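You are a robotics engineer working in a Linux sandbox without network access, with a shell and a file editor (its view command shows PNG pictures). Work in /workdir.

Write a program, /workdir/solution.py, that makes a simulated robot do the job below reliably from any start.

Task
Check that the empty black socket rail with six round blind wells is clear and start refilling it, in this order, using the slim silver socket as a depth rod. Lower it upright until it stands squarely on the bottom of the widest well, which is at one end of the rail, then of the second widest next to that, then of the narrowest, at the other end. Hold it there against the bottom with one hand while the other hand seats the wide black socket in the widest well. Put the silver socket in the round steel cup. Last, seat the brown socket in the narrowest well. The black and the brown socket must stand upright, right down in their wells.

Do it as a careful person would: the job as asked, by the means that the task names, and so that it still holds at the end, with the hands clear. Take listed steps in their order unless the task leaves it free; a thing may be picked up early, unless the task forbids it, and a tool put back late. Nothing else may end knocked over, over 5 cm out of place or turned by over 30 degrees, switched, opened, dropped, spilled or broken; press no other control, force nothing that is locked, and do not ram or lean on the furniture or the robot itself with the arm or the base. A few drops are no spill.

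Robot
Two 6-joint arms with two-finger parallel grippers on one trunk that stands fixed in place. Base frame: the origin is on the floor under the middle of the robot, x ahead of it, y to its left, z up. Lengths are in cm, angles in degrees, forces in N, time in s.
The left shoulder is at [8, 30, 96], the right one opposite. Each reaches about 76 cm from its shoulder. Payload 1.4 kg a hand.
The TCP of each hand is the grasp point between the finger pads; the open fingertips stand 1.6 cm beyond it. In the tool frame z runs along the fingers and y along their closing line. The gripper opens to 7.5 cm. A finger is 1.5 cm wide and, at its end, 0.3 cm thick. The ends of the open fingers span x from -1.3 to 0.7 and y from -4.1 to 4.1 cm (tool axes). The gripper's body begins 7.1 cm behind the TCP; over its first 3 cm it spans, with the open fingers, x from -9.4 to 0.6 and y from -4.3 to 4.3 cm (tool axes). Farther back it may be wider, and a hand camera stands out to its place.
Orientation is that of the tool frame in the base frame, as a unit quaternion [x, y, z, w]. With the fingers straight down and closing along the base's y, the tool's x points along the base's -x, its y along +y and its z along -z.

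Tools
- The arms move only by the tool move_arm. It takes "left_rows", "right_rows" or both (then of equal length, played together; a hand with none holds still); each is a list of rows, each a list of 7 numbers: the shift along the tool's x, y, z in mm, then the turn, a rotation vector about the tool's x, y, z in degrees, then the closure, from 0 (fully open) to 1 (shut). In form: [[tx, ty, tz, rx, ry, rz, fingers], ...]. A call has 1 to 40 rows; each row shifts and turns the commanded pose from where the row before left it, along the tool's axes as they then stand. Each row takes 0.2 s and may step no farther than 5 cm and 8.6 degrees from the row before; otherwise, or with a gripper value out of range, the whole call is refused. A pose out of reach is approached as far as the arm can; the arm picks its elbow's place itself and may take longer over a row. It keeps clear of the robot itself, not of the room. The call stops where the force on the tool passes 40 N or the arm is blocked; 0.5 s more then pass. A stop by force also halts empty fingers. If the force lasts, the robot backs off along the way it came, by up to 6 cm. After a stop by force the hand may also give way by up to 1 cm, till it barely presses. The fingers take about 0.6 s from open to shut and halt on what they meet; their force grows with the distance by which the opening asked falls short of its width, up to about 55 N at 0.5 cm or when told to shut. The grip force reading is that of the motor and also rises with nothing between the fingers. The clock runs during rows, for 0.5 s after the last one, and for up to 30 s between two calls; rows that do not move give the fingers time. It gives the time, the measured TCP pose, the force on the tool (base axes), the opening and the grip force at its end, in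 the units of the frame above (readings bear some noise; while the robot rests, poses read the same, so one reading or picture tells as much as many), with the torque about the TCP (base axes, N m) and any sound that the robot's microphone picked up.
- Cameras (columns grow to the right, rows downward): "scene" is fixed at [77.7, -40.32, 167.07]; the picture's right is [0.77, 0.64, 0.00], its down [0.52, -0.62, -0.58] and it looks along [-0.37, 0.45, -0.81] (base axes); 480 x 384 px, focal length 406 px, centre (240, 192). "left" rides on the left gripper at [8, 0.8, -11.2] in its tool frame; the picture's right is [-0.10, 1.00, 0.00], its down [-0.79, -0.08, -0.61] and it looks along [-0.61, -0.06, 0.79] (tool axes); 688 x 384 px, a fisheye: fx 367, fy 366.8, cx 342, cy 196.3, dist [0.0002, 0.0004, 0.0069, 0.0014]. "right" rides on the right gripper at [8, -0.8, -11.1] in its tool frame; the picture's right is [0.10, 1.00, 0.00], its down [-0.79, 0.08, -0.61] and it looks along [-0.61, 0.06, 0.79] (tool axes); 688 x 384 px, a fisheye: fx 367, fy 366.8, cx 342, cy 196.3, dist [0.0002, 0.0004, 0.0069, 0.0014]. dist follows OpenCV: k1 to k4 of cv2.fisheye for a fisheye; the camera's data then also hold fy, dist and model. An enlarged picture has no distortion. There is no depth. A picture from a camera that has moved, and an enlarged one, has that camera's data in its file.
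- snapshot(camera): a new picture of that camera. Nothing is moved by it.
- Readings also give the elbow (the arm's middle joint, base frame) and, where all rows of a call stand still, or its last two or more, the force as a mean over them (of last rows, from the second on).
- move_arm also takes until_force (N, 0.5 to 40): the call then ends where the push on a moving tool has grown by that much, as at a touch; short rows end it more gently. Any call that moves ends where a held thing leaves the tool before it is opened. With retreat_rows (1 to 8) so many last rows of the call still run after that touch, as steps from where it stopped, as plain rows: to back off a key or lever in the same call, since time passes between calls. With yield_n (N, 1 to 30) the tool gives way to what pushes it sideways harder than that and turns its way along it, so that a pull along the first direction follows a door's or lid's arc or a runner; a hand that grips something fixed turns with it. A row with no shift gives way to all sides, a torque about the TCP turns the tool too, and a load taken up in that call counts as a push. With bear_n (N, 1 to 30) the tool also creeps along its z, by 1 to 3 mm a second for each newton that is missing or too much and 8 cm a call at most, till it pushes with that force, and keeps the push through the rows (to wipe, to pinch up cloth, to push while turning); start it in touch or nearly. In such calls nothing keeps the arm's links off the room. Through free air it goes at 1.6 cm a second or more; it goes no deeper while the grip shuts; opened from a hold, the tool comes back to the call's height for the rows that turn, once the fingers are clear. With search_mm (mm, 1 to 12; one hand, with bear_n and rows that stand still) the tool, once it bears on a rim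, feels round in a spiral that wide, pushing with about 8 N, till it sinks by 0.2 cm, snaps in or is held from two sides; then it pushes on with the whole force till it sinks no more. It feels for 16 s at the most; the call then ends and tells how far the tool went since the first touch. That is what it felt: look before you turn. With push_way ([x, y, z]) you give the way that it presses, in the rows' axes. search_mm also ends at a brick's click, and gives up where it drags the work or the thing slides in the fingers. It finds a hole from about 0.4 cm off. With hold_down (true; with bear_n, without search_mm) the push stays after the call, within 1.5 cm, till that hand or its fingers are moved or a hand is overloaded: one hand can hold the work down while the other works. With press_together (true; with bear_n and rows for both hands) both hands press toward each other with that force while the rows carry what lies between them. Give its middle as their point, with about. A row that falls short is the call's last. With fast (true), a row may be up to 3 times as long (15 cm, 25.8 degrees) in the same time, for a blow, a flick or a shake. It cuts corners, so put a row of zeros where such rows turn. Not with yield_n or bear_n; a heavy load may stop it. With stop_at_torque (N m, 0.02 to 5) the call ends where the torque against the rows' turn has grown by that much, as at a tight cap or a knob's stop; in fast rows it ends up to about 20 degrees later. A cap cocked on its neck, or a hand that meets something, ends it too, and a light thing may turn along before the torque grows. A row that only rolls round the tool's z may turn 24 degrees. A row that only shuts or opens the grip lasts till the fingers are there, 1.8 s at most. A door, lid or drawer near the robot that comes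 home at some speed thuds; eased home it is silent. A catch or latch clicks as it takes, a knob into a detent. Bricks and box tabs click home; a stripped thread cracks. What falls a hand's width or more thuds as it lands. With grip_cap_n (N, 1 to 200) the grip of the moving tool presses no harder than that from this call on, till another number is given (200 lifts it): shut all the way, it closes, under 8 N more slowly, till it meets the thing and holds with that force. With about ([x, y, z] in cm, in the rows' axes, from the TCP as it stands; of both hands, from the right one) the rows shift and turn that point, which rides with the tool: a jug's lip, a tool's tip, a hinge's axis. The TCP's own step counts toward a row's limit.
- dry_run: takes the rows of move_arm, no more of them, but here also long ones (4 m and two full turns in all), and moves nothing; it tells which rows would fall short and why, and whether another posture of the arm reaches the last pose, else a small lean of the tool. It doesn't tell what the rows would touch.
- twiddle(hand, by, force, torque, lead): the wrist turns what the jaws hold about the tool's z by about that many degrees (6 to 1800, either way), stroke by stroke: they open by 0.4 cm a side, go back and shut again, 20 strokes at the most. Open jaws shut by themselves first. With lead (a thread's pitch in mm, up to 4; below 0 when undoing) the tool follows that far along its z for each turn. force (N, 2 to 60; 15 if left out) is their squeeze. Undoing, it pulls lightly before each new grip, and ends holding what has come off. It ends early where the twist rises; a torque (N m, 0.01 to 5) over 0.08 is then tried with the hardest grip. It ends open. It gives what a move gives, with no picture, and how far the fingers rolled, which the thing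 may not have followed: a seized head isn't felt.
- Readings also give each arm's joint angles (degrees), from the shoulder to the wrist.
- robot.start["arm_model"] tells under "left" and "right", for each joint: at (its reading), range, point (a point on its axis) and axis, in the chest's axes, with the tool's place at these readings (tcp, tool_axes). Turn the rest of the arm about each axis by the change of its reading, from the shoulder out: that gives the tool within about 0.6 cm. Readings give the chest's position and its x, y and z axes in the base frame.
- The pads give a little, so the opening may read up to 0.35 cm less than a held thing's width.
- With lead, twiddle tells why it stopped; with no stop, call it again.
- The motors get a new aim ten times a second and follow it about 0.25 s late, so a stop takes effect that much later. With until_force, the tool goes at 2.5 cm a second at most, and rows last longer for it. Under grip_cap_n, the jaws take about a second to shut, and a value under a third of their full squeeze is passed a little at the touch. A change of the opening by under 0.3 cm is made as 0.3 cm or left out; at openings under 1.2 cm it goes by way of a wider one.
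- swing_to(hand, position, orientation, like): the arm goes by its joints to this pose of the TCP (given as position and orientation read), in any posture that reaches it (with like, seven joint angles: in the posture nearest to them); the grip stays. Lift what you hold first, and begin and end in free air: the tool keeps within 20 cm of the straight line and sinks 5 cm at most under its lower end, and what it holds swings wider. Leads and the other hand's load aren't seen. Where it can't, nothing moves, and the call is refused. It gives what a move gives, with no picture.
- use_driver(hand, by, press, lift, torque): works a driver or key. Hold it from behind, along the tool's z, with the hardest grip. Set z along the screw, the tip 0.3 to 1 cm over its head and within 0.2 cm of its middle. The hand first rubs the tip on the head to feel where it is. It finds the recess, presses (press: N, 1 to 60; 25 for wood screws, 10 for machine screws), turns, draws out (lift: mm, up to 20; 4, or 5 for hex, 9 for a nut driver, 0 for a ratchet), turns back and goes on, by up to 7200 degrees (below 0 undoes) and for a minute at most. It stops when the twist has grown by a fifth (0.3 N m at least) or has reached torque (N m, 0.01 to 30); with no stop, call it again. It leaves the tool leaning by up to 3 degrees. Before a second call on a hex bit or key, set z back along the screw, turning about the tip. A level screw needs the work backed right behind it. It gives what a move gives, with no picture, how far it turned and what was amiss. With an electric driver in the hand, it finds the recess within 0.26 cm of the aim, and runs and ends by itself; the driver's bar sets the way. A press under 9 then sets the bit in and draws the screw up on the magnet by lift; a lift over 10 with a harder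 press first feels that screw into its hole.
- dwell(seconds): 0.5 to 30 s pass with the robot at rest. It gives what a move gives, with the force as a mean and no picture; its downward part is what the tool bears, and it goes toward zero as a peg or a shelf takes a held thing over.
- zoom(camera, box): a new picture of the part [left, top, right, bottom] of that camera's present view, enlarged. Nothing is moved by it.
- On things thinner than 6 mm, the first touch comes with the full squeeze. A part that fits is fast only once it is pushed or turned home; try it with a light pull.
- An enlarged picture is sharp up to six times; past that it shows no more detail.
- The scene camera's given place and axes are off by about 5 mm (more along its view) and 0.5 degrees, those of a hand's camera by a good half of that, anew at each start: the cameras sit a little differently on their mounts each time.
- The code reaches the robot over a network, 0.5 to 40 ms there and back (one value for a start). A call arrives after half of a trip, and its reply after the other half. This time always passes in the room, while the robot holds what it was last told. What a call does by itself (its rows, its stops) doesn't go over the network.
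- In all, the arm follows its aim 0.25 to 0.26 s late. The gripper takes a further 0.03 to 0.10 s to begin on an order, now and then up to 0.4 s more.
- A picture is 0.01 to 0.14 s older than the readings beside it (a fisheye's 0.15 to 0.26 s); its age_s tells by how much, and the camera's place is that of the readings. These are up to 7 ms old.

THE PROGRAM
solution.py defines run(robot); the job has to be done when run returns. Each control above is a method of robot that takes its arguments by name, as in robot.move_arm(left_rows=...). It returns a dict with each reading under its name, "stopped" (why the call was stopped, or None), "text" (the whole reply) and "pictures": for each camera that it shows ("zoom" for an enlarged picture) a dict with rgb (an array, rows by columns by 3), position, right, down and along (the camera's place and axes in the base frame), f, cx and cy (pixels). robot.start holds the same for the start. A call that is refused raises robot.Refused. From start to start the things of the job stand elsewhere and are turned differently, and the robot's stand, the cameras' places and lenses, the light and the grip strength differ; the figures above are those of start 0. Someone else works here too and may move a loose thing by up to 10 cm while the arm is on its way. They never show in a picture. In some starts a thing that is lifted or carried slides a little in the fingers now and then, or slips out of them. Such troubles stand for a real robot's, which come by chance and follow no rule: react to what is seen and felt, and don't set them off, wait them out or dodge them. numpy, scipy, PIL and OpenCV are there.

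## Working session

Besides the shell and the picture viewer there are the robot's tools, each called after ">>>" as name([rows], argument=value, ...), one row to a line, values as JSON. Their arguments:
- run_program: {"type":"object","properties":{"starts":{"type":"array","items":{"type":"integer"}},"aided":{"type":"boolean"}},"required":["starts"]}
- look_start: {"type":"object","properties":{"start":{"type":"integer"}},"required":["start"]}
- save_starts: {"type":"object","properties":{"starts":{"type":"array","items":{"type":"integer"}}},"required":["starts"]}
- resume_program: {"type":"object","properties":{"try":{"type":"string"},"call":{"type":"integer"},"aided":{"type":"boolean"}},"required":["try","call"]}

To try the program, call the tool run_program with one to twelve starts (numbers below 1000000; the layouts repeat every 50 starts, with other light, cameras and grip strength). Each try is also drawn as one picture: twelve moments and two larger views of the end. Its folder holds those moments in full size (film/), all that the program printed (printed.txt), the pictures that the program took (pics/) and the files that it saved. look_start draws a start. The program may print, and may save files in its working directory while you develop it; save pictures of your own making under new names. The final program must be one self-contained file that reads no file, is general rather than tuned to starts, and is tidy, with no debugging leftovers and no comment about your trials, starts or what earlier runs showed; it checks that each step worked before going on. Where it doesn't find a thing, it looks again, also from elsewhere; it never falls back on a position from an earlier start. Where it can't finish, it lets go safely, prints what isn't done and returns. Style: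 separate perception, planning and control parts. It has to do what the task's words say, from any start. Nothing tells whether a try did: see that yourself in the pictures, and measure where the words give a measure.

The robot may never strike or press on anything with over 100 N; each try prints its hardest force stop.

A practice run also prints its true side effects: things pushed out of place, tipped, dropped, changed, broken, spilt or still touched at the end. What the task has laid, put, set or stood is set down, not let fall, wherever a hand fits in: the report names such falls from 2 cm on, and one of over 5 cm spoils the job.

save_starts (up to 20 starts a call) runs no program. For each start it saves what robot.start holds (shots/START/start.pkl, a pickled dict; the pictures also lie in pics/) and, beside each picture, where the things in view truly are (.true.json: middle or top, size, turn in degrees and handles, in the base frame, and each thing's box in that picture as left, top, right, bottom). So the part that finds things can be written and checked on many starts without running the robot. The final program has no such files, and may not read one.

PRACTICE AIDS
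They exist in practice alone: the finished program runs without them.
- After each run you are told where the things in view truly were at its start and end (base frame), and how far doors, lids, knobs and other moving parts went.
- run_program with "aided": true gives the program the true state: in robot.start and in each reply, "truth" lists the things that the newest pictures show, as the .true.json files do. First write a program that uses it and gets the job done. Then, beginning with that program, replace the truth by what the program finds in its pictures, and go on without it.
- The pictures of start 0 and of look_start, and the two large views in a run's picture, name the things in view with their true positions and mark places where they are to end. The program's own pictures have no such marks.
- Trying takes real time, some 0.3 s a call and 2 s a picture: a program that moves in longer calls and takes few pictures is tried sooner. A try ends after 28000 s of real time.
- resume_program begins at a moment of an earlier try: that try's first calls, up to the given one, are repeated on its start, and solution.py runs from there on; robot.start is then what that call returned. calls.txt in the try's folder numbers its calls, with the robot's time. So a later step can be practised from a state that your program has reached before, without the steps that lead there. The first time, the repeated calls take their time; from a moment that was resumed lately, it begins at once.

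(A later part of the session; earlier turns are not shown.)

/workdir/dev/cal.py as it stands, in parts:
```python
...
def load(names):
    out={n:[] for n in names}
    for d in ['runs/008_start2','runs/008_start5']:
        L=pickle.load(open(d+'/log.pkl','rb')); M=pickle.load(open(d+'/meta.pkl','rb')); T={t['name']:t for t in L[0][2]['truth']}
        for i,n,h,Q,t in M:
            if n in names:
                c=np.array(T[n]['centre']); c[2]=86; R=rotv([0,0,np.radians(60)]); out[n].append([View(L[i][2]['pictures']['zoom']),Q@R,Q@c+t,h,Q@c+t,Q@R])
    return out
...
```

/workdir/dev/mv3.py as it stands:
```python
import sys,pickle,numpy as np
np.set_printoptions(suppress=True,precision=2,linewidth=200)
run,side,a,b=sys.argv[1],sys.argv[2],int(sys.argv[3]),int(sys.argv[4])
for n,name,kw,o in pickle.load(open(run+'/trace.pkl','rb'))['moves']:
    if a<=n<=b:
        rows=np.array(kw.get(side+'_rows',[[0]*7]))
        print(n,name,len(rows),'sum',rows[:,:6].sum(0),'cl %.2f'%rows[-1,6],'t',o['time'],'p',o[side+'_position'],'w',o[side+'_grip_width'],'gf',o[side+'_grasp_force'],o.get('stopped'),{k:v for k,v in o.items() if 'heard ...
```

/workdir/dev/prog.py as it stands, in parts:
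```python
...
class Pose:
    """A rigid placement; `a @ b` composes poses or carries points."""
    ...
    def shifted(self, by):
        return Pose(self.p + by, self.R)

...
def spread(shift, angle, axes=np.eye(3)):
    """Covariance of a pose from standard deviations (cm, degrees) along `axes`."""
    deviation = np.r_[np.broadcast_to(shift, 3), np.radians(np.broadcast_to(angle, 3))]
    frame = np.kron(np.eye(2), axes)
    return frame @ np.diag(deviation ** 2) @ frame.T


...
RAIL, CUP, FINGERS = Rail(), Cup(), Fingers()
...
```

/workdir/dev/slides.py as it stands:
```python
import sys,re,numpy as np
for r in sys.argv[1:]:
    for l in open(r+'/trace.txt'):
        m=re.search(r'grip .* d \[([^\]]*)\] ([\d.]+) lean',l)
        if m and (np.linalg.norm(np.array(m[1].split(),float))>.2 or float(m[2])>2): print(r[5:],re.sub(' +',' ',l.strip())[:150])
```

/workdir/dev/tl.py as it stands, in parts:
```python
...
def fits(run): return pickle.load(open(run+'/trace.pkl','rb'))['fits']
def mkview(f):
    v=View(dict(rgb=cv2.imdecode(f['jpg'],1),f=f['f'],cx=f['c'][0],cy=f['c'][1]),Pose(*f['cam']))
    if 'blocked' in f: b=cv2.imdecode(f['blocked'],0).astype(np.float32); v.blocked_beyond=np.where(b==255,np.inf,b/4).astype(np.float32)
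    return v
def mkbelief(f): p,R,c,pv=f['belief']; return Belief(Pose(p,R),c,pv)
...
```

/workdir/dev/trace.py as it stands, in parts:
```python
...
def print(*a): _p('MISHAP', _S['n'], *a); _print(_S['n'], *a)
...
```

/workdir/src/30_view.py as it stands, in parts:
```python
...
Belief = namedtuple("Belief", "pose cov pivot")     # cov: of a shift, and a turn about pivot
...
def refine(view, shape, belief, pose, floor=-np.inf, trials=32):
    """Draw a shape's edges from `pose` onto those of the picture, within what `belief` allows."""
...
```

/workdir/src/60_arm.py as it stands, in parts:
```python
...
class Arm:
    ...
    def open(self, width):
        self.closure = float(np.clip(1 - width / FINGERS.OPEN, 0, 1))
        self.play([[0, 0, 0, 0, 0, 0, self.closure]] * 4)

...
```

```bash
cd /workdir && sed -n '/END sound right/,$p' runs/017_start13/trace.txt | head -42 | cut -c1-190; python3 dev/mv3.py runs/017_start6 left 0 5; python3 - <<'E'
import pickle
s=pickle.load(open('/workdir/shots/6/start.pkl','rb'))
print({k:v for k,v in s.items() if k not in('pictures','text','arm_model')})
for n,name,kw,o in pickle.load(open('/workdir/runs/017_start6/trace.pkl','rb'))['moves']: print(n,o['left_joint angles'],o['left_orientation'],o['left_ft_force'])
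E
```

```text
208 END sound right t=224.3 silver socket [ 53.3 -12.8  88.9] 1 rel [-8.3  -0.16  0.4 ] silver [-8.3  -0.16  0.4 ] 1 
  plan black socket [38.26 15.2  86.  ] cost 0.78 tilt 45 slant 0 bite 1.9
  210 sight l black  sc 0.76 sh 1.00 ppc  47 tipz 97.71 d [ 0.17 -0.09  0.26] [-0.5 -0.6 -0. ] err [ 0.02  0.57 -0.1 ] [0.3 0.4 3.5] 
  plan black socket [38.26 15.2  86.  ] cost 0.79 tilt 45 slant 0 bite 1.9
  213 sight l black  sc 0.73 sh 1.00 ppc  92 tipz 92.68 d [ 0.11  0.01 -0.04] [-0.1 -0.  -0.4] err [ 0.13  0.57 -0.14] [0.6 0.3 3.7] 
  215 sight l black  sc 0.71 sh 1.00 ppc  97 tipz 90.74 d [0.   0.05 0.02] [ 0.1  0.  -0.4] err [ 0.13  0.63 -0.12] [0.8 0.4 4.1] 
  217 sight l black  sc 0.76 sh 1.00 ppc 106 tipz 88.43 d [-0.  0.  0.] [0.  0.1 0. ] err [ 0.12  0.63 -0.11] [0.8 0.5 4. ] 
  220 sight l black  sc 0.68 sh 1.00 ppc 117 tipz 87.78 d [ 0.02 -0.01 -0.02] [-0.  -0.1 -0. ] err [ 0.14  0.62 -0.14] [0.9 0.4 4.1] 
  221 sight l black  sc 0.67 sh 1.00 ppc 124 tipz 87.78 d [ 0.   -0.01 -0.  ] [-0.  -0.   0.8] err [ 0.14  0.61 -0.14] [0.3 0.3 3.5] 
  225 grip  l black  sc 0.68/0.69 mer 0.44/0.45 sh 0.65 w 3.02 foot [1.17 0.   2.44] d [-0.02 -0.02  0.05] 0.4 lean 0.3 true 0 est-true [-2.36 -3.88  0.04]
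226 END take left t=240.3 black socket [38.1 14.8 89.7] 0 rel [11.17 24.62  2.2 ] silver [-8.3  -0.16  0.4 ] 1 
  226 headway l 3.5
  229 grip  l black  sc 0.74/0.79 mer 0.41/0.50 sh 0.63 w 3.0 foot [1.1  0.   2.52] d [-0.07  0.    0.07] 0.3 lean 0.8 true 0 est-true [-2.36 -0.84  0.16]
  230 sight l socket sc 0.54 sh 0.78 ppc  35 tipz 90.89 d [ 0.72 -3.55 -0.15] [ 0.9  0.7 -6.6] err [ 0.89 -2.94 -0.3 ] [4.7 1.5 8.5] 
  233 grip  l black  sc 0.75/0.75 mer 0.49/0.49 sh 0.65 w 3.0 foot [1.1  0.01 2.52] d [-0.  0.  0.] 0.0 lean 0.5 true 0 est-true [ 0.18 -3.17  0.05]
  234 sight l socket sc 0.54 sh 0.71 ppc  39 tipz 90.08 d [-0.2  -0.22  0.04] [ 0.2  0.4 -0.2] err [ 1.   -3.05 -0.26] [4.8 2.  8.6] 
  238 settle l 4 calls True [ 0.01 -0.02 -0.1 ] 0.6
  239 grip  l black  sc 0.80/0.80 mer 0.51/0.52 sh 0.64 w 3.0 foot [1.1  0.01 2.52] d [ 0. -0. -0.] 0.0 lean 0.6 true 2 est-true [ 0.18 -3.48  0.05]
  240 sight l socket sc 0.55 sh 0.59 ppc  43 tipz 89.25 d [0.02 0.1  0.  ] [-0.3  0.3 -0.1] err [ 1.04 -2.95 -0.2 ] [5.1 2.1 8.5] 
  247 sink l 7 calls load [0. 0. 0.] miss [ 0.02 -0.05 -0.82] 0.3
  249 sink l 2 calls load [-0.18  0.05 -0.58] miss [-0.2   0.04 -0.7 ] 0.7
  254 sight l socket sc 0.64 sh 0.60 ppc  41 tipz 92.63 d [ 0.09  0.13 -0.07] [-0.3 -0.2  0. ] err [ 1.14 -2.82 -0.28] [5.2 1.9 8.3] 
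  255 seat? black socket sc 0.74 sh 0.38 lean 1.6 [ 0.42  0.09 -0.23] None
256 END seat left t=270.9 black socket [61.8  5.3 87.5] 0 rel [11.64 -0.82  0.  ] silver [-8.3  -0.16  0.4 ] 1 
  257 headway r 6.3
  264 grip  r silver sc 0.81/0.81 mer 0.63/0.64 sh 0.78 w 1.4 foot [2.65 0.   3.82] d [-0.02 -0.    0.02] 0.2 lean 0.4 true 0 est-true [ 1.17  0.8  -0.01]
  265 sight r steel  sc 0.68 sh 0.93 ppc  27 tipz 93.32 d [-0.55  0.12 -0.06] [-0.3  0.8  0. ] err [ 0.18  0.67 -0.01] [4.2 0.9 4.8] 
  267 grip  r silver sc 0.80/0.80 mer 0.63/0.63 sh 0.78 w 1.4 foot [2.64 0.   3.83] d [-0.01 -0.    0.01] 0.1 lean 0.7 true 1 est-true [0.66 0.94 0.  ]
  268 sight r steel  sc 0.61 sh 0.83 ppc  49 tipz 92.96 d [ 0.   -0.04 -0.04] [-0.  -0.  -0.1] err [ 0.19  0.64 -0.05] [4.3 0.9 4.9] 
  270 sight r steel  sc 0.61 sh 0.86 ppc  46 tipz 91.68 d [-0.   -0.17 -0.04] [-0.2  0.   0.7] err [ 0.18  0.47 -0.08] [3.9 0.9 4.3] 
  278 sink r 7 calls load [-0.6  -0.1  -1.01] miss [-0.37 -0.07  0.05] 0.9
282 END put_in_cup right t=304.3 silver socket [ 67.3 -22.4  88.8] 0 rel [-11.24 -17.04   0.3 ] silver [-11.24 -17.04   0.3 ] 0 
  plan brown socket [ 41.44 -14.67  86.  ] cost 0.00 tilt 24 slant -0 bite 1.9
  284 sight r brown  sc 0.67 sh 1.00 ppc  45 tipz 98.11 d [-0.33  0.01  0.21] [ 2.3 -0.3  0. ] err [-0.33  0.49  0.05] [ 2.1 -0.4  5. ] 
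  plan brown socket [ 41.44 -14.67  86.  ] cost 0.00 tilt 24 slant -0 bite 1.9
  287 sight r brown  sc 0.61 sh 1.00 ppc  78 tipz 94.13 d [ 0.08 -0.23 -0.  ] [-0.  -0.   0.8] err [-0.24  0.27  0.03] [ 1.8 -0.4  4.3] 
  289 sight r brown  sc 0.61 sh 1.00 ppc  86 tipz 91.56 d [ 0.12 -0.12  0.  ] [0.2 0.1 0.9] err [-0.12  0.15  0.03] [ 1.2 -0.5  3.5] 
  292 sight r brown  sc 0.59 sh 1.00 ppc  87 tipz 89.28 d [0.   0.03 0.  ] [0.  0.1 0. ] err [-0.11  0.19  0.03] [ 1.1 -0.4  3.5] 
  295 sight r brown  sc 0.60 sh 1.00 ppc  97 tipz 88.84 d [-0.03  0.05  0.01] [ 0.  -0.  -0.1] err [-0.14  0.24  0.04] [ 1.2 -0.4  3.6] 
  296 sight r brown  sc 0.61 sh 1.00 ppc 104 tipz 88.84 d [-0. -0.  0.] [ 0.  0. -0.] err [-0.14  0.24  0.04] [ 1.2 -0.4  3.7] 
  300 grip  r brown  sc 0.67/0.67 mer 0.51/0.51 sh 0.77 w 2.13 foot [ 1.23 -0.01  3.81] d [-0.04  0.02  0.04] 0.5 lean 0.6 true 0 est-true [-1.11 -1.37  0.  ]
301 END take right t=322.4 brown socket [ 41.5 -15.   90.3] 0 rel [-14.97   9.53   2.3 ] silver [-11.24 -17.04   0.3 ] 0 
1 move_arm 6 sum [  6.47   0.27 -79.99   0.     0.     0.  ] cl 0.00 t 1.1 p [49.17, 30.28, 92.93] w 7.49 gf 0.0 None {}
2 move_arm 4 sum [  1.2   -0.39 -35.9   -0.     0.11   0.11] cl 0.00 t 1.9 p [49.04, 30.3, 93.2] w 7.49 gf 0.0 None {}
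3 move_arm 4 sum [ -0.08  -0.6  -33.2   -0.    -0.11   0.11] cl 0.00 t 2.6 p [48.95, 30.25, 93.51] w 7.49 gf 0.0 None {}
{'stopped': None, 'time': 0.0, 'left_position': [49.69, 30.23, 88.52], 'left_orientation': [0.001, 1.0, 0.002, -0.001], 'left_ft_force': [-0.8, 0.6, -0.1], 'left_torque': [0.01, 0.02, 0.04], 'left_grip_width': 7.49, 'left_grasp_force': 0.0, 'left_joint angles': [-0.2, 52.4, 0.0, 50.5, 77.2, 90.2, -0.3], 'left_elbow': [28.9, 30.11, 112.11], 'right_position': [39.83, -29.99, 88.56], 'right_orientation': [-0.001, 1.0, 0.004, 0.003], 'right_ft_force': [-0.4, -0.1, -0.1], 'right_torque': [0.01, -0.03, 0.01], 'right_grip_width': 7.49, 'right_grasp_force': 0.0, 'right_joint angles': [-0.2, 26.7, 0.0, 93.2, 59.8, 89.5, -0.3], 'right_elbow': [19.88, -29.99, 119.59], 'chest position': [0.0, 0.0, 96.0], 'chest axes': [[1.0, 0.0, 0.0], [0.0, 1.0, 0.0], [0.0, 0.0, 1.0]]}
1 [-0.3, 52.1, 0.0, 40.8, 87.1, 90.2, -0.3] [0.0, 1.0, 0.002, 0.0] [1.9, 0.3, -1.4]
2 [-0.3, 52.0, 0.0, 40.3, 87.8, 90.2, -0.3] [0.0, 1.0, 0.002, -0.002] [8.6, 0.6, 1.3]
3 [-0.2, 51.1, 0.0, 41.3, 87.4, 90.3, -0.3] [0.001, 1.0, 0.003, 0.002] [9.5, -0.2, 0.9]
```

```bash
cd /workdir && cat > dev/railmove.py <<'E'
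import sys,pickle,numpy as np
for run in sys.argv[1:]:
    last=None; print(run)
    for f in pickle.load(open(run+'/trace.pkl','rb'))['fits']:
        t=f['truth'].get('socket rail')
        if t:
            c=(*t['centre'][:2],t['yaw'])
            if last is None or np.abs(np.subtract(c,last)).max()>.15: print('  ',f['n'],f['kind'],f.get('side'),f.get('shape'),c); last=c
E
python3 dev/railmove.py runs/017_start{13,3,8,14}; grep -E "END|headway" runs/017_start3/trace.txt | cut -c1-150 | head -20
```

```text
runs/017_start13
   4 mount left fingers (58.0, -5.0, -120.0)
   94 grip left silver socket (58.1, -5.1, -121.0)
   132 grip left silver socket (56.4, -5.1, -113.0)
   264 grip right silver socket (56.3, -5.2, -114.0)
runs/017_start3
   5 mount left fingers (58.0, -5.0, -120.0)
   104 grip left silver socket (55.7, -5.1, -111.0)
   205 grip left black socket (55.8, -5.0, -110.0)
runs/017_start8
   6 mount left fingers (63.0, 0.0, -120.0)
   103 grip left silver socket (61.0, -0.6, -114.0)
   306 sight left socket rail (61.1, -0.7, -115.0)
runs/017_start14
   5 mount left fingers (63.0, 0.0, -120.0)
   217 sight left socket rail (63.2, -0.1, -121.0)
 38 END take left t=40.9 silver socket [42.  -1.6 90.8] 0 rel [-5.06 15.56  2.3 ] silver [-5.06 15.56  2.3 ] 0 
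   38 headway l 3.5
 68 END sound left t=69.7 silver socket [62.1  2.1 88.9] 1 rel [ 8.2 -0.   0.4] silver [ 8.2 -0.   0.4] 1 
   68 headway l 3.5
 99 END sound left t=97.8 silver socket [60.4 -1.5 88.9] 1 rel [ 4.23 -0.33  0.4 ] silver [ 4.23 -0.33  0.4 ] 1 
   99 headway l 3.5
124 END stand left t=126.1 silver socket [42.3 -3.6 88.5] 0 rel [-3.4  13.05  0.  ] silver [-3.4  13.05  0.  ] 0 
147 END take right t=150.3 silver socket [42.2 -3.5 90.6] 1 rel [-3.34 13.18  2.1 ] silver [-3.34 13.18  2.1 ] 1 
  147 headway r 3.5
180 END sound right t=181.9 silver socket [ 52.7 -13.1  88.9] 1 rel [-8.54 -0.07  0.4 ] silver [-8.54 -0.07  0.4 ] 1 
202 END take left t=203.1 black socket [39.2  2.9 89.9] 0 rel [ 1.43 18.33  2.4 ] silver [-8.6 -0.2  0.4] 1 
  202 headway l 4.8
206 END seat left t=208.7 black socket [61.1  1.1 92.9] 2 rel [ 7.54 -2.89  5.4 ] silver [-8.6  -0.05  0.4 ] 1 EXC
  207 headway l 3.5
  218 headway l 3.5
221 END seat left t=221.9 black socket [61.3  1.5 92.1] 2 rel [ 7.99 -2.95  4.6 ] silver [-8.57 -0.14  0.4 ] 1 EXC
  222 headway l 3.5
  233 headway l 3.5
235 END seat left t=223.8 black socket [61.3  1.6 91.9] 2 rel [ 8.08 -2.91  4.4 ] silver [-8.53 -0.23  0.4 ] 1 EXC
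  236 headway l 3.5
```

```bash
cd /workdir && cat dev/mv.py; grep -E "^ +(9[5-9]|10[0-9]) " runs/017_start3/trace.txt | cut -c1-190; python3 dev/mv3.py runs/017_start3 left 94 106;  python3 dev/mv3.py runs/017_start8 left 92 104; grep -h "seat?" runs/01[4-7]*/trace.txt | cut -c1-100
```

```text
import sys;sys.path.insert(0,'/workdir/dev')
from tl import *
run,side,a,b=sys.argv[1],sys.argv[2],int(sys.argv[3]),int(sys.argv[4]); tip=np.array(eval(sys.argv[5])) if len(sys.argv)>5 else PINCH
d=pickle.load(open(f'/workdir/runs/{run}/trace.pkl','rb')); prev=None
base=np.array([6,30 if side=='left' else -30,0])
for n,name,kw,o in d['moves']:
    P=Pose(o[side+'_position'],Rotation.from_quat(o[side+'_orientation']).as_matrix())
    if a<=n<=b and prev is not None:
        C=Pose()
        for r in kw.get(side+'_rows',[]): C=C@Pose(np.array(r[:3])/10,turn(np.radians(r[3:6])))
        out=unit((P.p-base)*LEVEL); F=np.array([out,np.cross(UP,out),UP])
        print(n,name[:4],'cmd',F@prev.R@(C@tip-tip),'did',F@(P@tip-prev@tip),'rot',np.degrees(F@turn_vector(P.R@prev.R.T)).round(1),'z %.2f'%(P@tip)[2],'w',o[side+'_grip_width'],'F',(F@o[side+'_ft_force']).round(1),"elb",o[side+"_joint angles"][3],o["stopped"] or "")
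    prev=P
   95 sink l 7 calls load [-0.66  0.38 -0.89] miss [-0.39  0.14  0.12] 1.2
   97 grip  l silver sc 0.72/0.83 mer 0.26/0.29 sh 0.35 w 1.4 foot [ 2.79 -0.    3.71] d [ 0.01 -0.   -0.01] 0.2 lean 1.0 true 1 est-true [ 0.04  0.21 -0.12]
   98 sight l socket sc 0.65 sh 0.79 ppc  33 tipz 86.34 d [-0.03 -0.15  0.05] [-0.2 -0.2 -0.1] err [ 0.22  0.03 -0.76] [-0.8  2.1  2.9] 
 99 END sound left t=97.8 silver socket [60.4 -1.5 88.9] 1 rel [ 4.23 -0.33  0.4 ] silver [ 4.23 -0.33  0.4 ] 1 
   99 headway l 3.5
  104 grip  l silver sc 0.80/0.82 mer 0.61/0.64 sh 0.77 w 1.4 foot [2.82 0.   3.66] d [ 0.03  0.01 -0.05] 0.3 lean 1.2 true 2 est-true [ 0.29 -3.93  0.  ]
  107 grip  l silver sc 0.80/0.81 mer 0.62/0.62 sh 0.77 w 1.4 foot [2.83 0.01 3.65] d [ 0.01  0.   -0.02] 0.1 lean 0.4 true 1 est-true [ 0.24 -3.97 -0.02]
94 move_arm 3 sum [ 4.33  0.35  0.12 -0.07  0.78 -0.05] cl 1.00 t 94.7 p [59.56, -1.36, 91.68] w 1.4 gf 55.1 None {}
95 move_arm 3 sum [ 4.36 -0.02  0.18 -0.04  0.79  0.01] cl 1.00 t 95.8 p [59.52, -1.35, 91.65] w 1.4 gf 55.0 None {}
96 dwell 1 sum [0 0 0 0 0 0] cl 0.00 t 97.8 p [59.52, -1.35, 91.65] w 1.4 gf 55.1 None {}
100 move_arm 3 sum [-10.62  -0.55  -1.13   0.11  -1.64   0.07] cl 1.00 t 99.8 p [59.55, -1.32, 91.68] w 1.4 gf 54.9 None {}
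101 move_arm 5 sum [-23.81  -1.96 -20.7   -0.03   0.14   0.13] cl 1.00 t 101.3 p [59.27, -1.25, 94.05] w 1.4 gf 55.0 None {}
102 move_arm 3 sum [-6.18  0.02 -1.5   0.02 -0.44  0.02] cl 1.00 t 102.5 p [59.36, -1.29, 94.54] w 1.4 gf 55.3 None {}
103 move_arm 16 sum [  91.51 -120.44 -103.46    9.94    0.66    8.46] cl 1.00 t 106.2 p [41.16, -3.19, 94.44] w 1.4 gf 55.3 None {}
105 move_arm 3 sum [ 4.47 -0.24  4.61 -0.09 -0.35  0.05] cl 1.00 t 107.5 p [41.24, -3.37, 94.32] w 1.4 gf 55.1 None {}
106 move_arm 3 sum [ 5.06  0.37  2.63 -0.1  -0.13  0.02] cl 1.00 t 108.6 p [41.15, -3.28, 93.9] w 1.4 gf 54.5 None {}
92 move_arm 3 sum [ 3.82  0.16  0.33 -0.01  0.47  0.03] cl 1.00 t 96.3 p [64.27, 3.15, 94.56] w 1.34 gf 52.6 None {}
93 move_arm 3 sum [ 3.33  0.41  1.2  -0.    0.23  0.03] cl 1.00 t 97.4 p [64.33, 3.14, 94.52] w 1.34 gf 53.0 None {}
94 move_arm 3 sum [3.91 0.13 0.18 0.01 0.62 0.  ] cl 1.00 t 98.5 p [64.33, 3.17, 94.5] w 1.34 gf 53.0 None {}
95 move_arm 3 sum [ 3.88  0.04  0.26  0.    0.63 -0.  ] cl 1.00 t 99.6 p [64.32, 3.16, 94.48] w 1.34 gf 53.4 None {}
96 dwell 1 sum [0 0 0 0 0 0] cl 0.00 t 101.6 p [64.32, 3.16, 94.48] w 1.34 gf 52.8 None {}
100 move_arm 3 sum [-10.48  -0.56  -1.44  -0.01  -1.49  -0.03] cl 1.00 t 114.4 p [64.08, 3.3, 94.57] w 1.34 gf 52.8 None {}
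101 move_arm 5 sum [-26.89  -0.84 -14.41   0.03  -0.67   0.07] cl 1.00 t 115.9 p [64.33, 3.16, 97.47] w 1.34 gf 52.7 None {}
102 move_arm 17 sum [  70.58 -157.2  -105.41   12.99    1.13    8.65] cl 1.00 t 119.8 p [45.43, -3.6, 97.12] w 1.34 gf 53.1 None {}
104 move_arm 3 sum [ 4.77 -1.27  3.04 -0.02 -0.46  0.02] cl 1.00 t 121.1 p [45.25, -3.73, 96.54] w 1.34 gf 53.2 None {}
  229 seat? black socket sc 0.67 sh 0.41 lean 0.2 [-0.09 -0.08 -0.08] None
  332 seat? brown socket sc 0.53 sh 0.59 lean 0.9 [ 0.08 -0.05  0.01] None
  239 seat? black socket sc 0.65 sh 0.41 lean 0.4 [-0.03 -0.1  -0.08] None
  334 seat? brown socket sc 0.52 sh 0.59 lean 0.7 [-0.12 -0.09  0.01] None
  279 seat? black socket sc 0.78 sh 0.41 lean 0.9 [-0.04  0.12 -0.02] None
  367 seat? brown socket sc 0.54 sh 0.59 lean 0.7 [-0.14  0.14  0.  ] None
  268 seat? black socket sc 0.70 sh 0.41 lean 0.1 [ 0.2  -0.11 -0.04] None
  360 seat? brown socket sc 0.55 sh 0.60 lean 1.4 [-0.1   0.14  0.04] None
  250 seat? black socket sc 0.76 sh 0.42 lean 1.3 [-0.04  0.12  0.05] None
  353 seat? brown socket sc 0.59 sh 0.59 lean 0.3 [-0.06 -0.02 -0.07] None
  277 seat? black socket sc 0.78 sh 0.41 lean 0.7 [-0.07  0.07 -0.03] None
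  362 seat? brown socket sc 0.61 sh 0.59 lean 0.4 [ 0.17 -0.06 -0.05] None
  236 seat? black socket sc 0.72 sh 0.41 lean 0.3 [-0.04 -0.05 -0.04] None
  336 seat? brown socket sc 0.62 sh 0.59 lean 1.4 [0.03 0.14 0.01] None
  234 seat? black socket sc 0.87 sh 0.41 lean 0.9 [ 0.13  0.09 -0.01] None
  325 seat? brown socket sc 0.66 sh 0.59 lean 0.5 [ 0.28 -0.02 -0.05] None
  243 seat? black socket sc 0.80 sh 0.41 lean 1.1 [-0.17  0.05 -0.01] None
  334 seat? brown socket sc 0.63 sh 0.59 lean 0.4 [ 0.01  0.02 -0.06] None
  255 seat? black socket sc 0.75 sh 0.42 lean 1.1 [ 0.04 -0.11  0.06] None
  334 seat? brown socket sc 0.62 sh 0.59 lean 0.4 [ 0.1  -0.15 -0.06] None
  254 seat? black socket sc 0.86 sh 0.41 lean 1.0 [ 0.07  0.08 -0.01] None
  352 seat? brown socket sc 0.75 sh 0.59 lean 0.6 [-0.06 -0.1  -0.01] None
  328 seat? black socket sc 0.67 sh 0.41 lean 0.6 [ 0.02  0.07 -0.02] None
  417 seat? brown socket sc 0.58 sh 0.59 lean 0.9 [0.02 0.03 0.02] None
  243 seat? black socket sc 0.64 sh 0.41 lean 0.9 [ 0.13 -0.    0.01] None
  349 seat? brown socket sc 0.53 sh 0.59 lean 0.6 [ 0.08 -0.07 -0.05] None
  212 seat? black socket sc 0.67 sh 0.41 lean 0.2 [ 0.03 -0.05 -0.08] None
  295 seat? brown socket sc 0.60 sh 0.59 lean 1.5 [0.13 0.05 0.02] None
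  255 seat? black socket sc 0.74 sh 0.38 lean 1.6 [ 0.42  0.09 -0.23] None
  331 seat? brown socket sc 0.55 sh 0.59 lean 1.0 [-0.05  0.06  0.04] None
  218 seat? black socket sc 0.88 sh 0.41 lean 1.1 [ 0.19  0.03 -0.01] None
  306 seat? brown socket sc 0.69 sh 0.59 lean 0.4 [ 0.17 -0.03 -0.06] None
  307 seat? black socket sc 0.78 sh 0.41 lean 0.7 [ 0.14 -0.1  -0.02] None
  390 seat? brown socket sc 0.66 sh 0.59 lean 0.4 [ 0.11  0.16 -0.06] None
```

```bash
cd /workdir && python3 dev/slides.py runs/017* | cut -c1-140; grep -B6 -A14 -m1 "MISHAP" runs/017_start8/trace.txt | cut -c1-170; python3 dev/mv3.py runs/017_start8 right 136 145; grep -h MISHAP runs/015_start3/trace.txt runs/016_start13/trace.txt | cut -c1-100 | head
cat > dev/alias.py <<'E'
import sys;sys.path.insert(0,'/workdir/dev')
from tl import *
rows=[]
for run in sys.argv[1:]:
    for f in fits(run):
        if f['kind']=='sight' and f['shape']=='socket rail':
            v=mkview(f); b=mkbelief(f); P=Pose(*f['pose'])
            def ref(g):
                return refine(v,RAIL,Belief(g,spread(.3,1),g.p),g)
            m=ref(P); r=[ref(P.shifted(s*P.R[:,0])) for s in (-3.3,3.3)]
            rows.append((m.score,max(x.score for x in r),m.share*m.score,max(x.share*x.score for x in r)))
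            if rows[-1][0]-rows[-1][1]<.1 or rows[-1][2]-rows[-1][3]<.03: print(run,f['n'],f['side'],'r %.1f'%f['radius'],'%.2f/%.2f'%(m.score,m.share),*['%.2f/%.2f'%(x.score,x.share) for x in r])
rows=np.array(rows); print(len(rows),np.percentile(rows[:,0],[0,5,50]),np.percentile(rows[:,1],[50,95,100]),np.percentile(rows[:,0]-rows[:,1],[0,5,50]))
E
python3 dev/alias.py runs/017_start{13,3,8,12,14} runs/016_start{27,17,10}
```

```text
017_start13 61 grip l silver sc 0.86/0.86 mer 0.66/0.70 sh 0.83 w 1.4 foot [3.23 0. 3.92] d [0.31 0.02 0.3 ] 0.5 lean 0.5 true 0 est-true [-
017_start8 42 grip l silver sc 0.47/0.92 mer 0.34/0.73 sh 0.76 w 1.34 foot [3.6 0.02 4.13] d [0.78 0.04 0.6 ] 0.9 lean 0.8 true 1 est-true [
017_start8 184 grip r silver sc 0.92/0.92 mer 0.73/0.78 sh 0.85 w 1.34 foot [4.02 0.02 3.71] d [0.36 0.03 0.25] 0.3 lean 0.3 true 0 est-true
  136 sight r silver sc 0.83 sh 1.00 ppc  87 tipz 90.78 d [-0.01 -0.03 -0.  ] [-0.   0.2  0.1] err [-0.7  -0.16  0.8 ] [-2.9 -2.5  0.3] 
  138 sight r silver sc 0.84 sh 1.00 ppc  95 tipz 90.25 d [-0.   -0.01 -0.01] [-0.   0.1  0.1] err [-0.7  -0.18  0.79] [-3.  -2.4  0.3] 
  139 sight r silver sc 0.84 sh 1.00 ppc  98 tipz 90.25 d [ 0. -0.  0.] [-0.   0.   0.2] err [-0.7  -0.18  0.79] [-3.2 -2.4  0.1] 
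  !! 142 stopped in row 4 (right hand): the held thing left the tool; the commanded pose is now the measured one 
  142 settle r 2 calls EXC [-0.03 -0.05 -0.27] 0.3
142 END take right t=165.6 silver socket [47.1 -3.2 88.5] 0 rel [-8.03 11.64  0.  ] silver [-8.03 11.64  0.  ] 0 EXC
MISHAP 142 the right arm stopped: stopped in row 4 (right hand): the held thing left the tool; the commanded pose is now the measured one
  155 find socket rail [61.41 -0.52 86.  ] true [61.  -0.6 87.1] sc 0.77 sh 1.00 next 0.54
  155 find steel cup [ 78.38 -21.1   86.  ] true [ 78.  -21.4  88.5] sc 0.83 sh 1.00 next 0.28
  155 find black socket [55.88 15.8  86.  ] true [55.4 15.8 87.5] sc 0.67 sh 1.00 next 0.39
  155 find brown socket [ 52.42 -26.9   86.  ] true [ 51.9 -27.3  88. ] sc 0.79 sh 1.00 next 0.47
  155 find silver socket None true [47.1 -3.2 88.5] sc 0.39 sh 1.00 next 0.36
  162 find silver socket [47.07 -3.96 86.  ] true [47.1 -3.2 88.5] sc 0.74 sh 1.00 next 0.43
  plan silver socket [47.07 -3.96 86.  ] cost 6.32 tilt 54 slant -12 bite 1.6
  164 sight r silver sc 0.90 sh 0.73 ppc  55 tipz 99.22 d [-0.58 -0.15  0.41] [ 0.6 -2.2  0. ] err [-0.94 -0.35  0.9 ] [-1.8 -3.7 -0. ] 
  plan silver socket [47.07 -3.96 86.  ] cost 7.20 tilt 57 slant -25 bite 1.6
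  168 sight r silver sc 0.84 sh 0.72 ppc 105 tipz 95.07 d [ 0.2  -0.12 -0.06] [0.8 0.8 0.7] err [-0.82 -0.26  0.8 ] [-2.9 -3.   0.2] 
  171 sight r silver sc 0.93 sh 0.85 ppc 114 tipz 93.13 d [ 0.02 -0.   -0.  ] [0.1 0.4 0.2] err [-0.82 -0.24  0.79] [-3.2 -2.6  0.3] 
  175 settle r 4 calls True [-0.07  0.02  0.07] 0.4
  176 sight r silver sc 0.84 sh 1.00 ppc  85 tipz 90.75 d [ 0.06 -0.07 -0.01] [ 0.   0.2 -0.1] err [-0.76 -0.29  0.78] [-3.1 -2.4  0.3] 
  179 sight r silver sc 0.84 sh 1.00 ppc  92 tipz 90.22 d [ 0.04 -0.04  0.03] [-0.1  0.   0. ] err [-0.72 -0.34  0.81] [-3.1 -2.3  0.2] 
137 move_arm 3 sum [ 3.87  0.53  3.51  0.07 -0.06 -0.07] cl 0.47 t 161.3 p [46.78, -3.73, 90.2] w 3.9 gf 0.0 None {}
140 move_arm 4 sum [0. 0. 0. 0. 0. 0.] cl 1.00 t 163.2 p [46.78, -3.8, 90.08] w 1.38 gf 53.3 None {}
141 move_arm 4 sum [-17.88  -0.82 -12.79   0.     0.     0.  ] cl 1.00 t 164.5 p [46.43, -4.14, 90.53] w 1.37 gf 52.7 None {}
142 move_arm 4 sum [-16.52   2.51  -7.    -0.59  -1.59   0.94] cl 1.00 t 165.6 p [46.79, -3.77, 92.55] w 0.0 gf 41.0 stopped in row 4 (right hand): the held thing left the tool; the commanded pose is now the measured one {}
143 dwell 1 sum [0 0 0 0 0 0] cl 0.00 t 167.1 p [46.77, -3.85, 92.46] w 0.0 gf 40.8 None {}
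144 move_arm 4 sum [0. 0. 0. 0. 0. 0.] cl 0.63 t 168.6 p [46.76, -3.86, 92.45] w 2.7 gf 0.0 None {}
MISHAP 195 the left hand can't bring the black socket to its place
MISHAP 210 the left hand can't bring the black socket to its place
MISHAP 223 the left hand can't bring the black socket to its place
MISHAP 236 the left hand can't bring the black socket to its place
MISHAP 249 the left hand can't bring the black socket to its place
MISHAP 249  RAIL, RAIL.RIM)
MISHAP 203 the left arm stopped: stopped in row 3 (left hand): the held thing left the tool; the com
MISHAP 240 not to be seen: black socket
MISHAP 276 not to be seen: black socket
MISHAP 312 not to be seen: black socket
runs/017_start13 126 left r 1.2 0.72/0.82 0.65/0.67 0.57/0.81
runs/017_start13 230 left r 4.5 0.56/0.79 0.86/0.65 0.47/0.80
runs/017_start13 234 left r 1.5 0.54/0.71 0.79/0.58 0.47/0.75
runs/017_start13 240 left r 1.0 0.56/0.59 0.75/0.50 0.49/0.63
runs/017_start13 254 left r 1.4 0.64/0.60 0.81/0.46 0.52/0.64
runs/017_start3 67 left r 1.2 0.65/0.56 0.51/0.49 0.56/0.61
runs/017_start3 206 left r 4.6 0.41/0.82 0.46/0.65 0.31/0.83
runs/017_start3 221 left r 4.9 0.37/0.79 0.43/0.63 0.27/0.86
runs/017_start3 235 left r 4.9 0.36/0.79 0.41/0.62 0.26/0.90
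runs/017_start3 249 left r 4.9 0.34/0.79 0.37/0.64 0.25/0.92
runs/017_start3 263 left r 4.9 0.35/0.79 0.41/0.63 0.26/0.91
runs/017_start8 98 left r 1.2 0.72/0.79 0.63/0.63 0.55/0.81
runs/017_start14 50 left r 1.0 0.71/0.60 0.56/0.47 0.63/0.63
runs/017_start14 78 left r 1.1 0.68/0.82 0.61/0.64 0.57/0.85
runs/017_start14 217 left r 1.4 0.68/0.56 0.61/0.46 0.60/0.60
runs/016_start27 82 left r 1.1 0.68/0.75 0.58/0.60 0.51/0.83
runs/016_start27 325 right r 0.9 0.63/0.87 0.46/0.84 0.57/0.74
runs/016_start27 332 right r 0.9 0.64/0.87 0.45/0.85 0.57/0.73
runs/016_start27 337 right r 1.0 0.64/0.89 0.43/0.85 0.59/0.73
runs/016_start27 351 right r 1.4 0.68/0.83 0.45/0.80 0.59/0.73
runs/016_start17 68 left r 1.4 0.66/0.62 0.53/0.49 0.61/0.66
runs/016_start17 90 left r 1.2 0.65/0.47 0.57/0.49 0.62/0.48
runs/016_start17 103 left r 1.2 0.65/0.85 0.55/0.69 0.53/0.85
runs/016_start17 106 left r 0.9 0.61/0.84 0.53/0.68 0.51/0.83
runs/016_start17 121 left r 1.2 0.69/0.78 0.61/0.64 0.55/0.80
runs/016_start17 244 left r 0.9 0.58/0.63 0.44/0.50 0.49/0.67
runs/016_start17 254 left r 1.5 0.68/0.54 0.59/0.42 0.56/0.60
162 [0.34 0.56 0.77] [0.58 0.68 0.86] [-0.31 -0.03  0.17]
```

```bash
cd /workdir && python3 - <<'E'
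import pickle,numpy as np
o=[]
for s in range(40):
    st=pickle.load(open(f'/workdir/shots/{s}/start.pkl','rb'))
    o.append((s,*np.round(st['left_position']),*np.round(st['right_position']),round(st['left_joint angles'][4]),round(st['right_joint angles'][4]),round(abs(st['left_orientation'][1]),2),round(abs(st['right_orientation'][1]),2)))
from collections import defaultdict
d=defaultdict(list)
for x in o: d[tuple(float(v) for v in x[1:])].append(x[0])
for k,v in sorted(d.items()): print(k,v)
E
```

```text
(30.0, 30.0, 89.0, 31.0, -30.0, 88.0, 54.0, 54.0, 1.0, 1.0) [30]
(30.0, 30.0, 89.0, 31.0, -30.0, 88.0, 55.0, 53.0, 1.0, 1.0) [9]
(30.0, 30.0, 89.0, 31.0, -30.0, 89.0, 56.0, 53.0, 1.0, 1.0) [28]
(31.0, 30.0, 88.0, 30.0, -30.0, 88.0, 54.0, 54.0, 1.0, 1.0) [34]
(31.0, 30.0, 88.0, 31.0, -30.0, 88.0, 54.0, 53.0, 1.0, 1.0) [5, 21, 37]
(31.0, 30.0, 88.0, 31.0, -30.0, 88.0, 54.0, 54.0, 1.0, 1.0) [3, 13, 35]
(31.0, 30.0, 88.0, 40.0, -30.0, 88.0, 53.0, 60.0, 1.0, 1.0) [1]
(31.0, 30.0, 89.0, 31.0, -30.0, 88.0, 53.0, 54.0, 1.0, 1.0) [18]
(31.0, 30.0, 89.0, 31.0, -30.0, 88.0, 54.0, 53.0, 1.0, 1.0) [0, 15]
(31.0, 30.0, 89.0, 40.0, -30.0, 88.0, 54.0, 60.0, 1.0, 1.0) [4, 17]
(31.0, 30.0, 89.0, 40.0, -30.0, 89.0, 54.0, 60.0, 1.0, 1.0) [32]
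(39.0, 30.0, 89.0, 40.0, -30.0, 88.0, 61.0, 60.0, 1.0, 1.0) [14]
(39.0, 30.0, 89.0, 40.0, -30.0, 89.0, 62.0, 60.0, 1.0, 1.0) [24]
(40.0, 30.0, 88.0, 30.0, -30.0, 88.0, 60.0, 54.0, 1.0, 1.0) [2, 39]
(40.0, 30.0, 88.0, 40.0, -30.0, 88.0, 60.0, 60.0, 1.0, 1.0) [19, 20]
(40.0, 30.0, 89.0, 30.0, -30.0, 88.0, 60.0, 54.0, 1.0, 1.0) [12, 38]
(40.0, 30.0, 89.0, 31.0, -30.0, 88.0, 60.0, 54.0, 1.0, 1.0) [16]
(40.0, 30.0, 89.0, 31.0, -30.0, 88.0, 62.0, 54.0, 1.0, 1.0) [22]
(40.0, 30.0, 89.0, 39.0, -30.0, 88.0, 60.0, 60.0, 1.0, 1.0) [8, 31]
(40.0, 30.0, 89.0, 40.0, -30.0, 88.0, 60.0, 60.0, 1.0, 1.0) [7, 10, 11, 23, 27, 29, 36]
(40.0, 30.0, 89.0, 40.0, -30.0, 89.0, 60.0, 60.0, 1.0, 1.0) [25, 26]
(50.0, 30.0, 89.0, 40.0, -30.0, 89.0, 77.0, 60.0, 1.0, 1.0) [6, 33]
```

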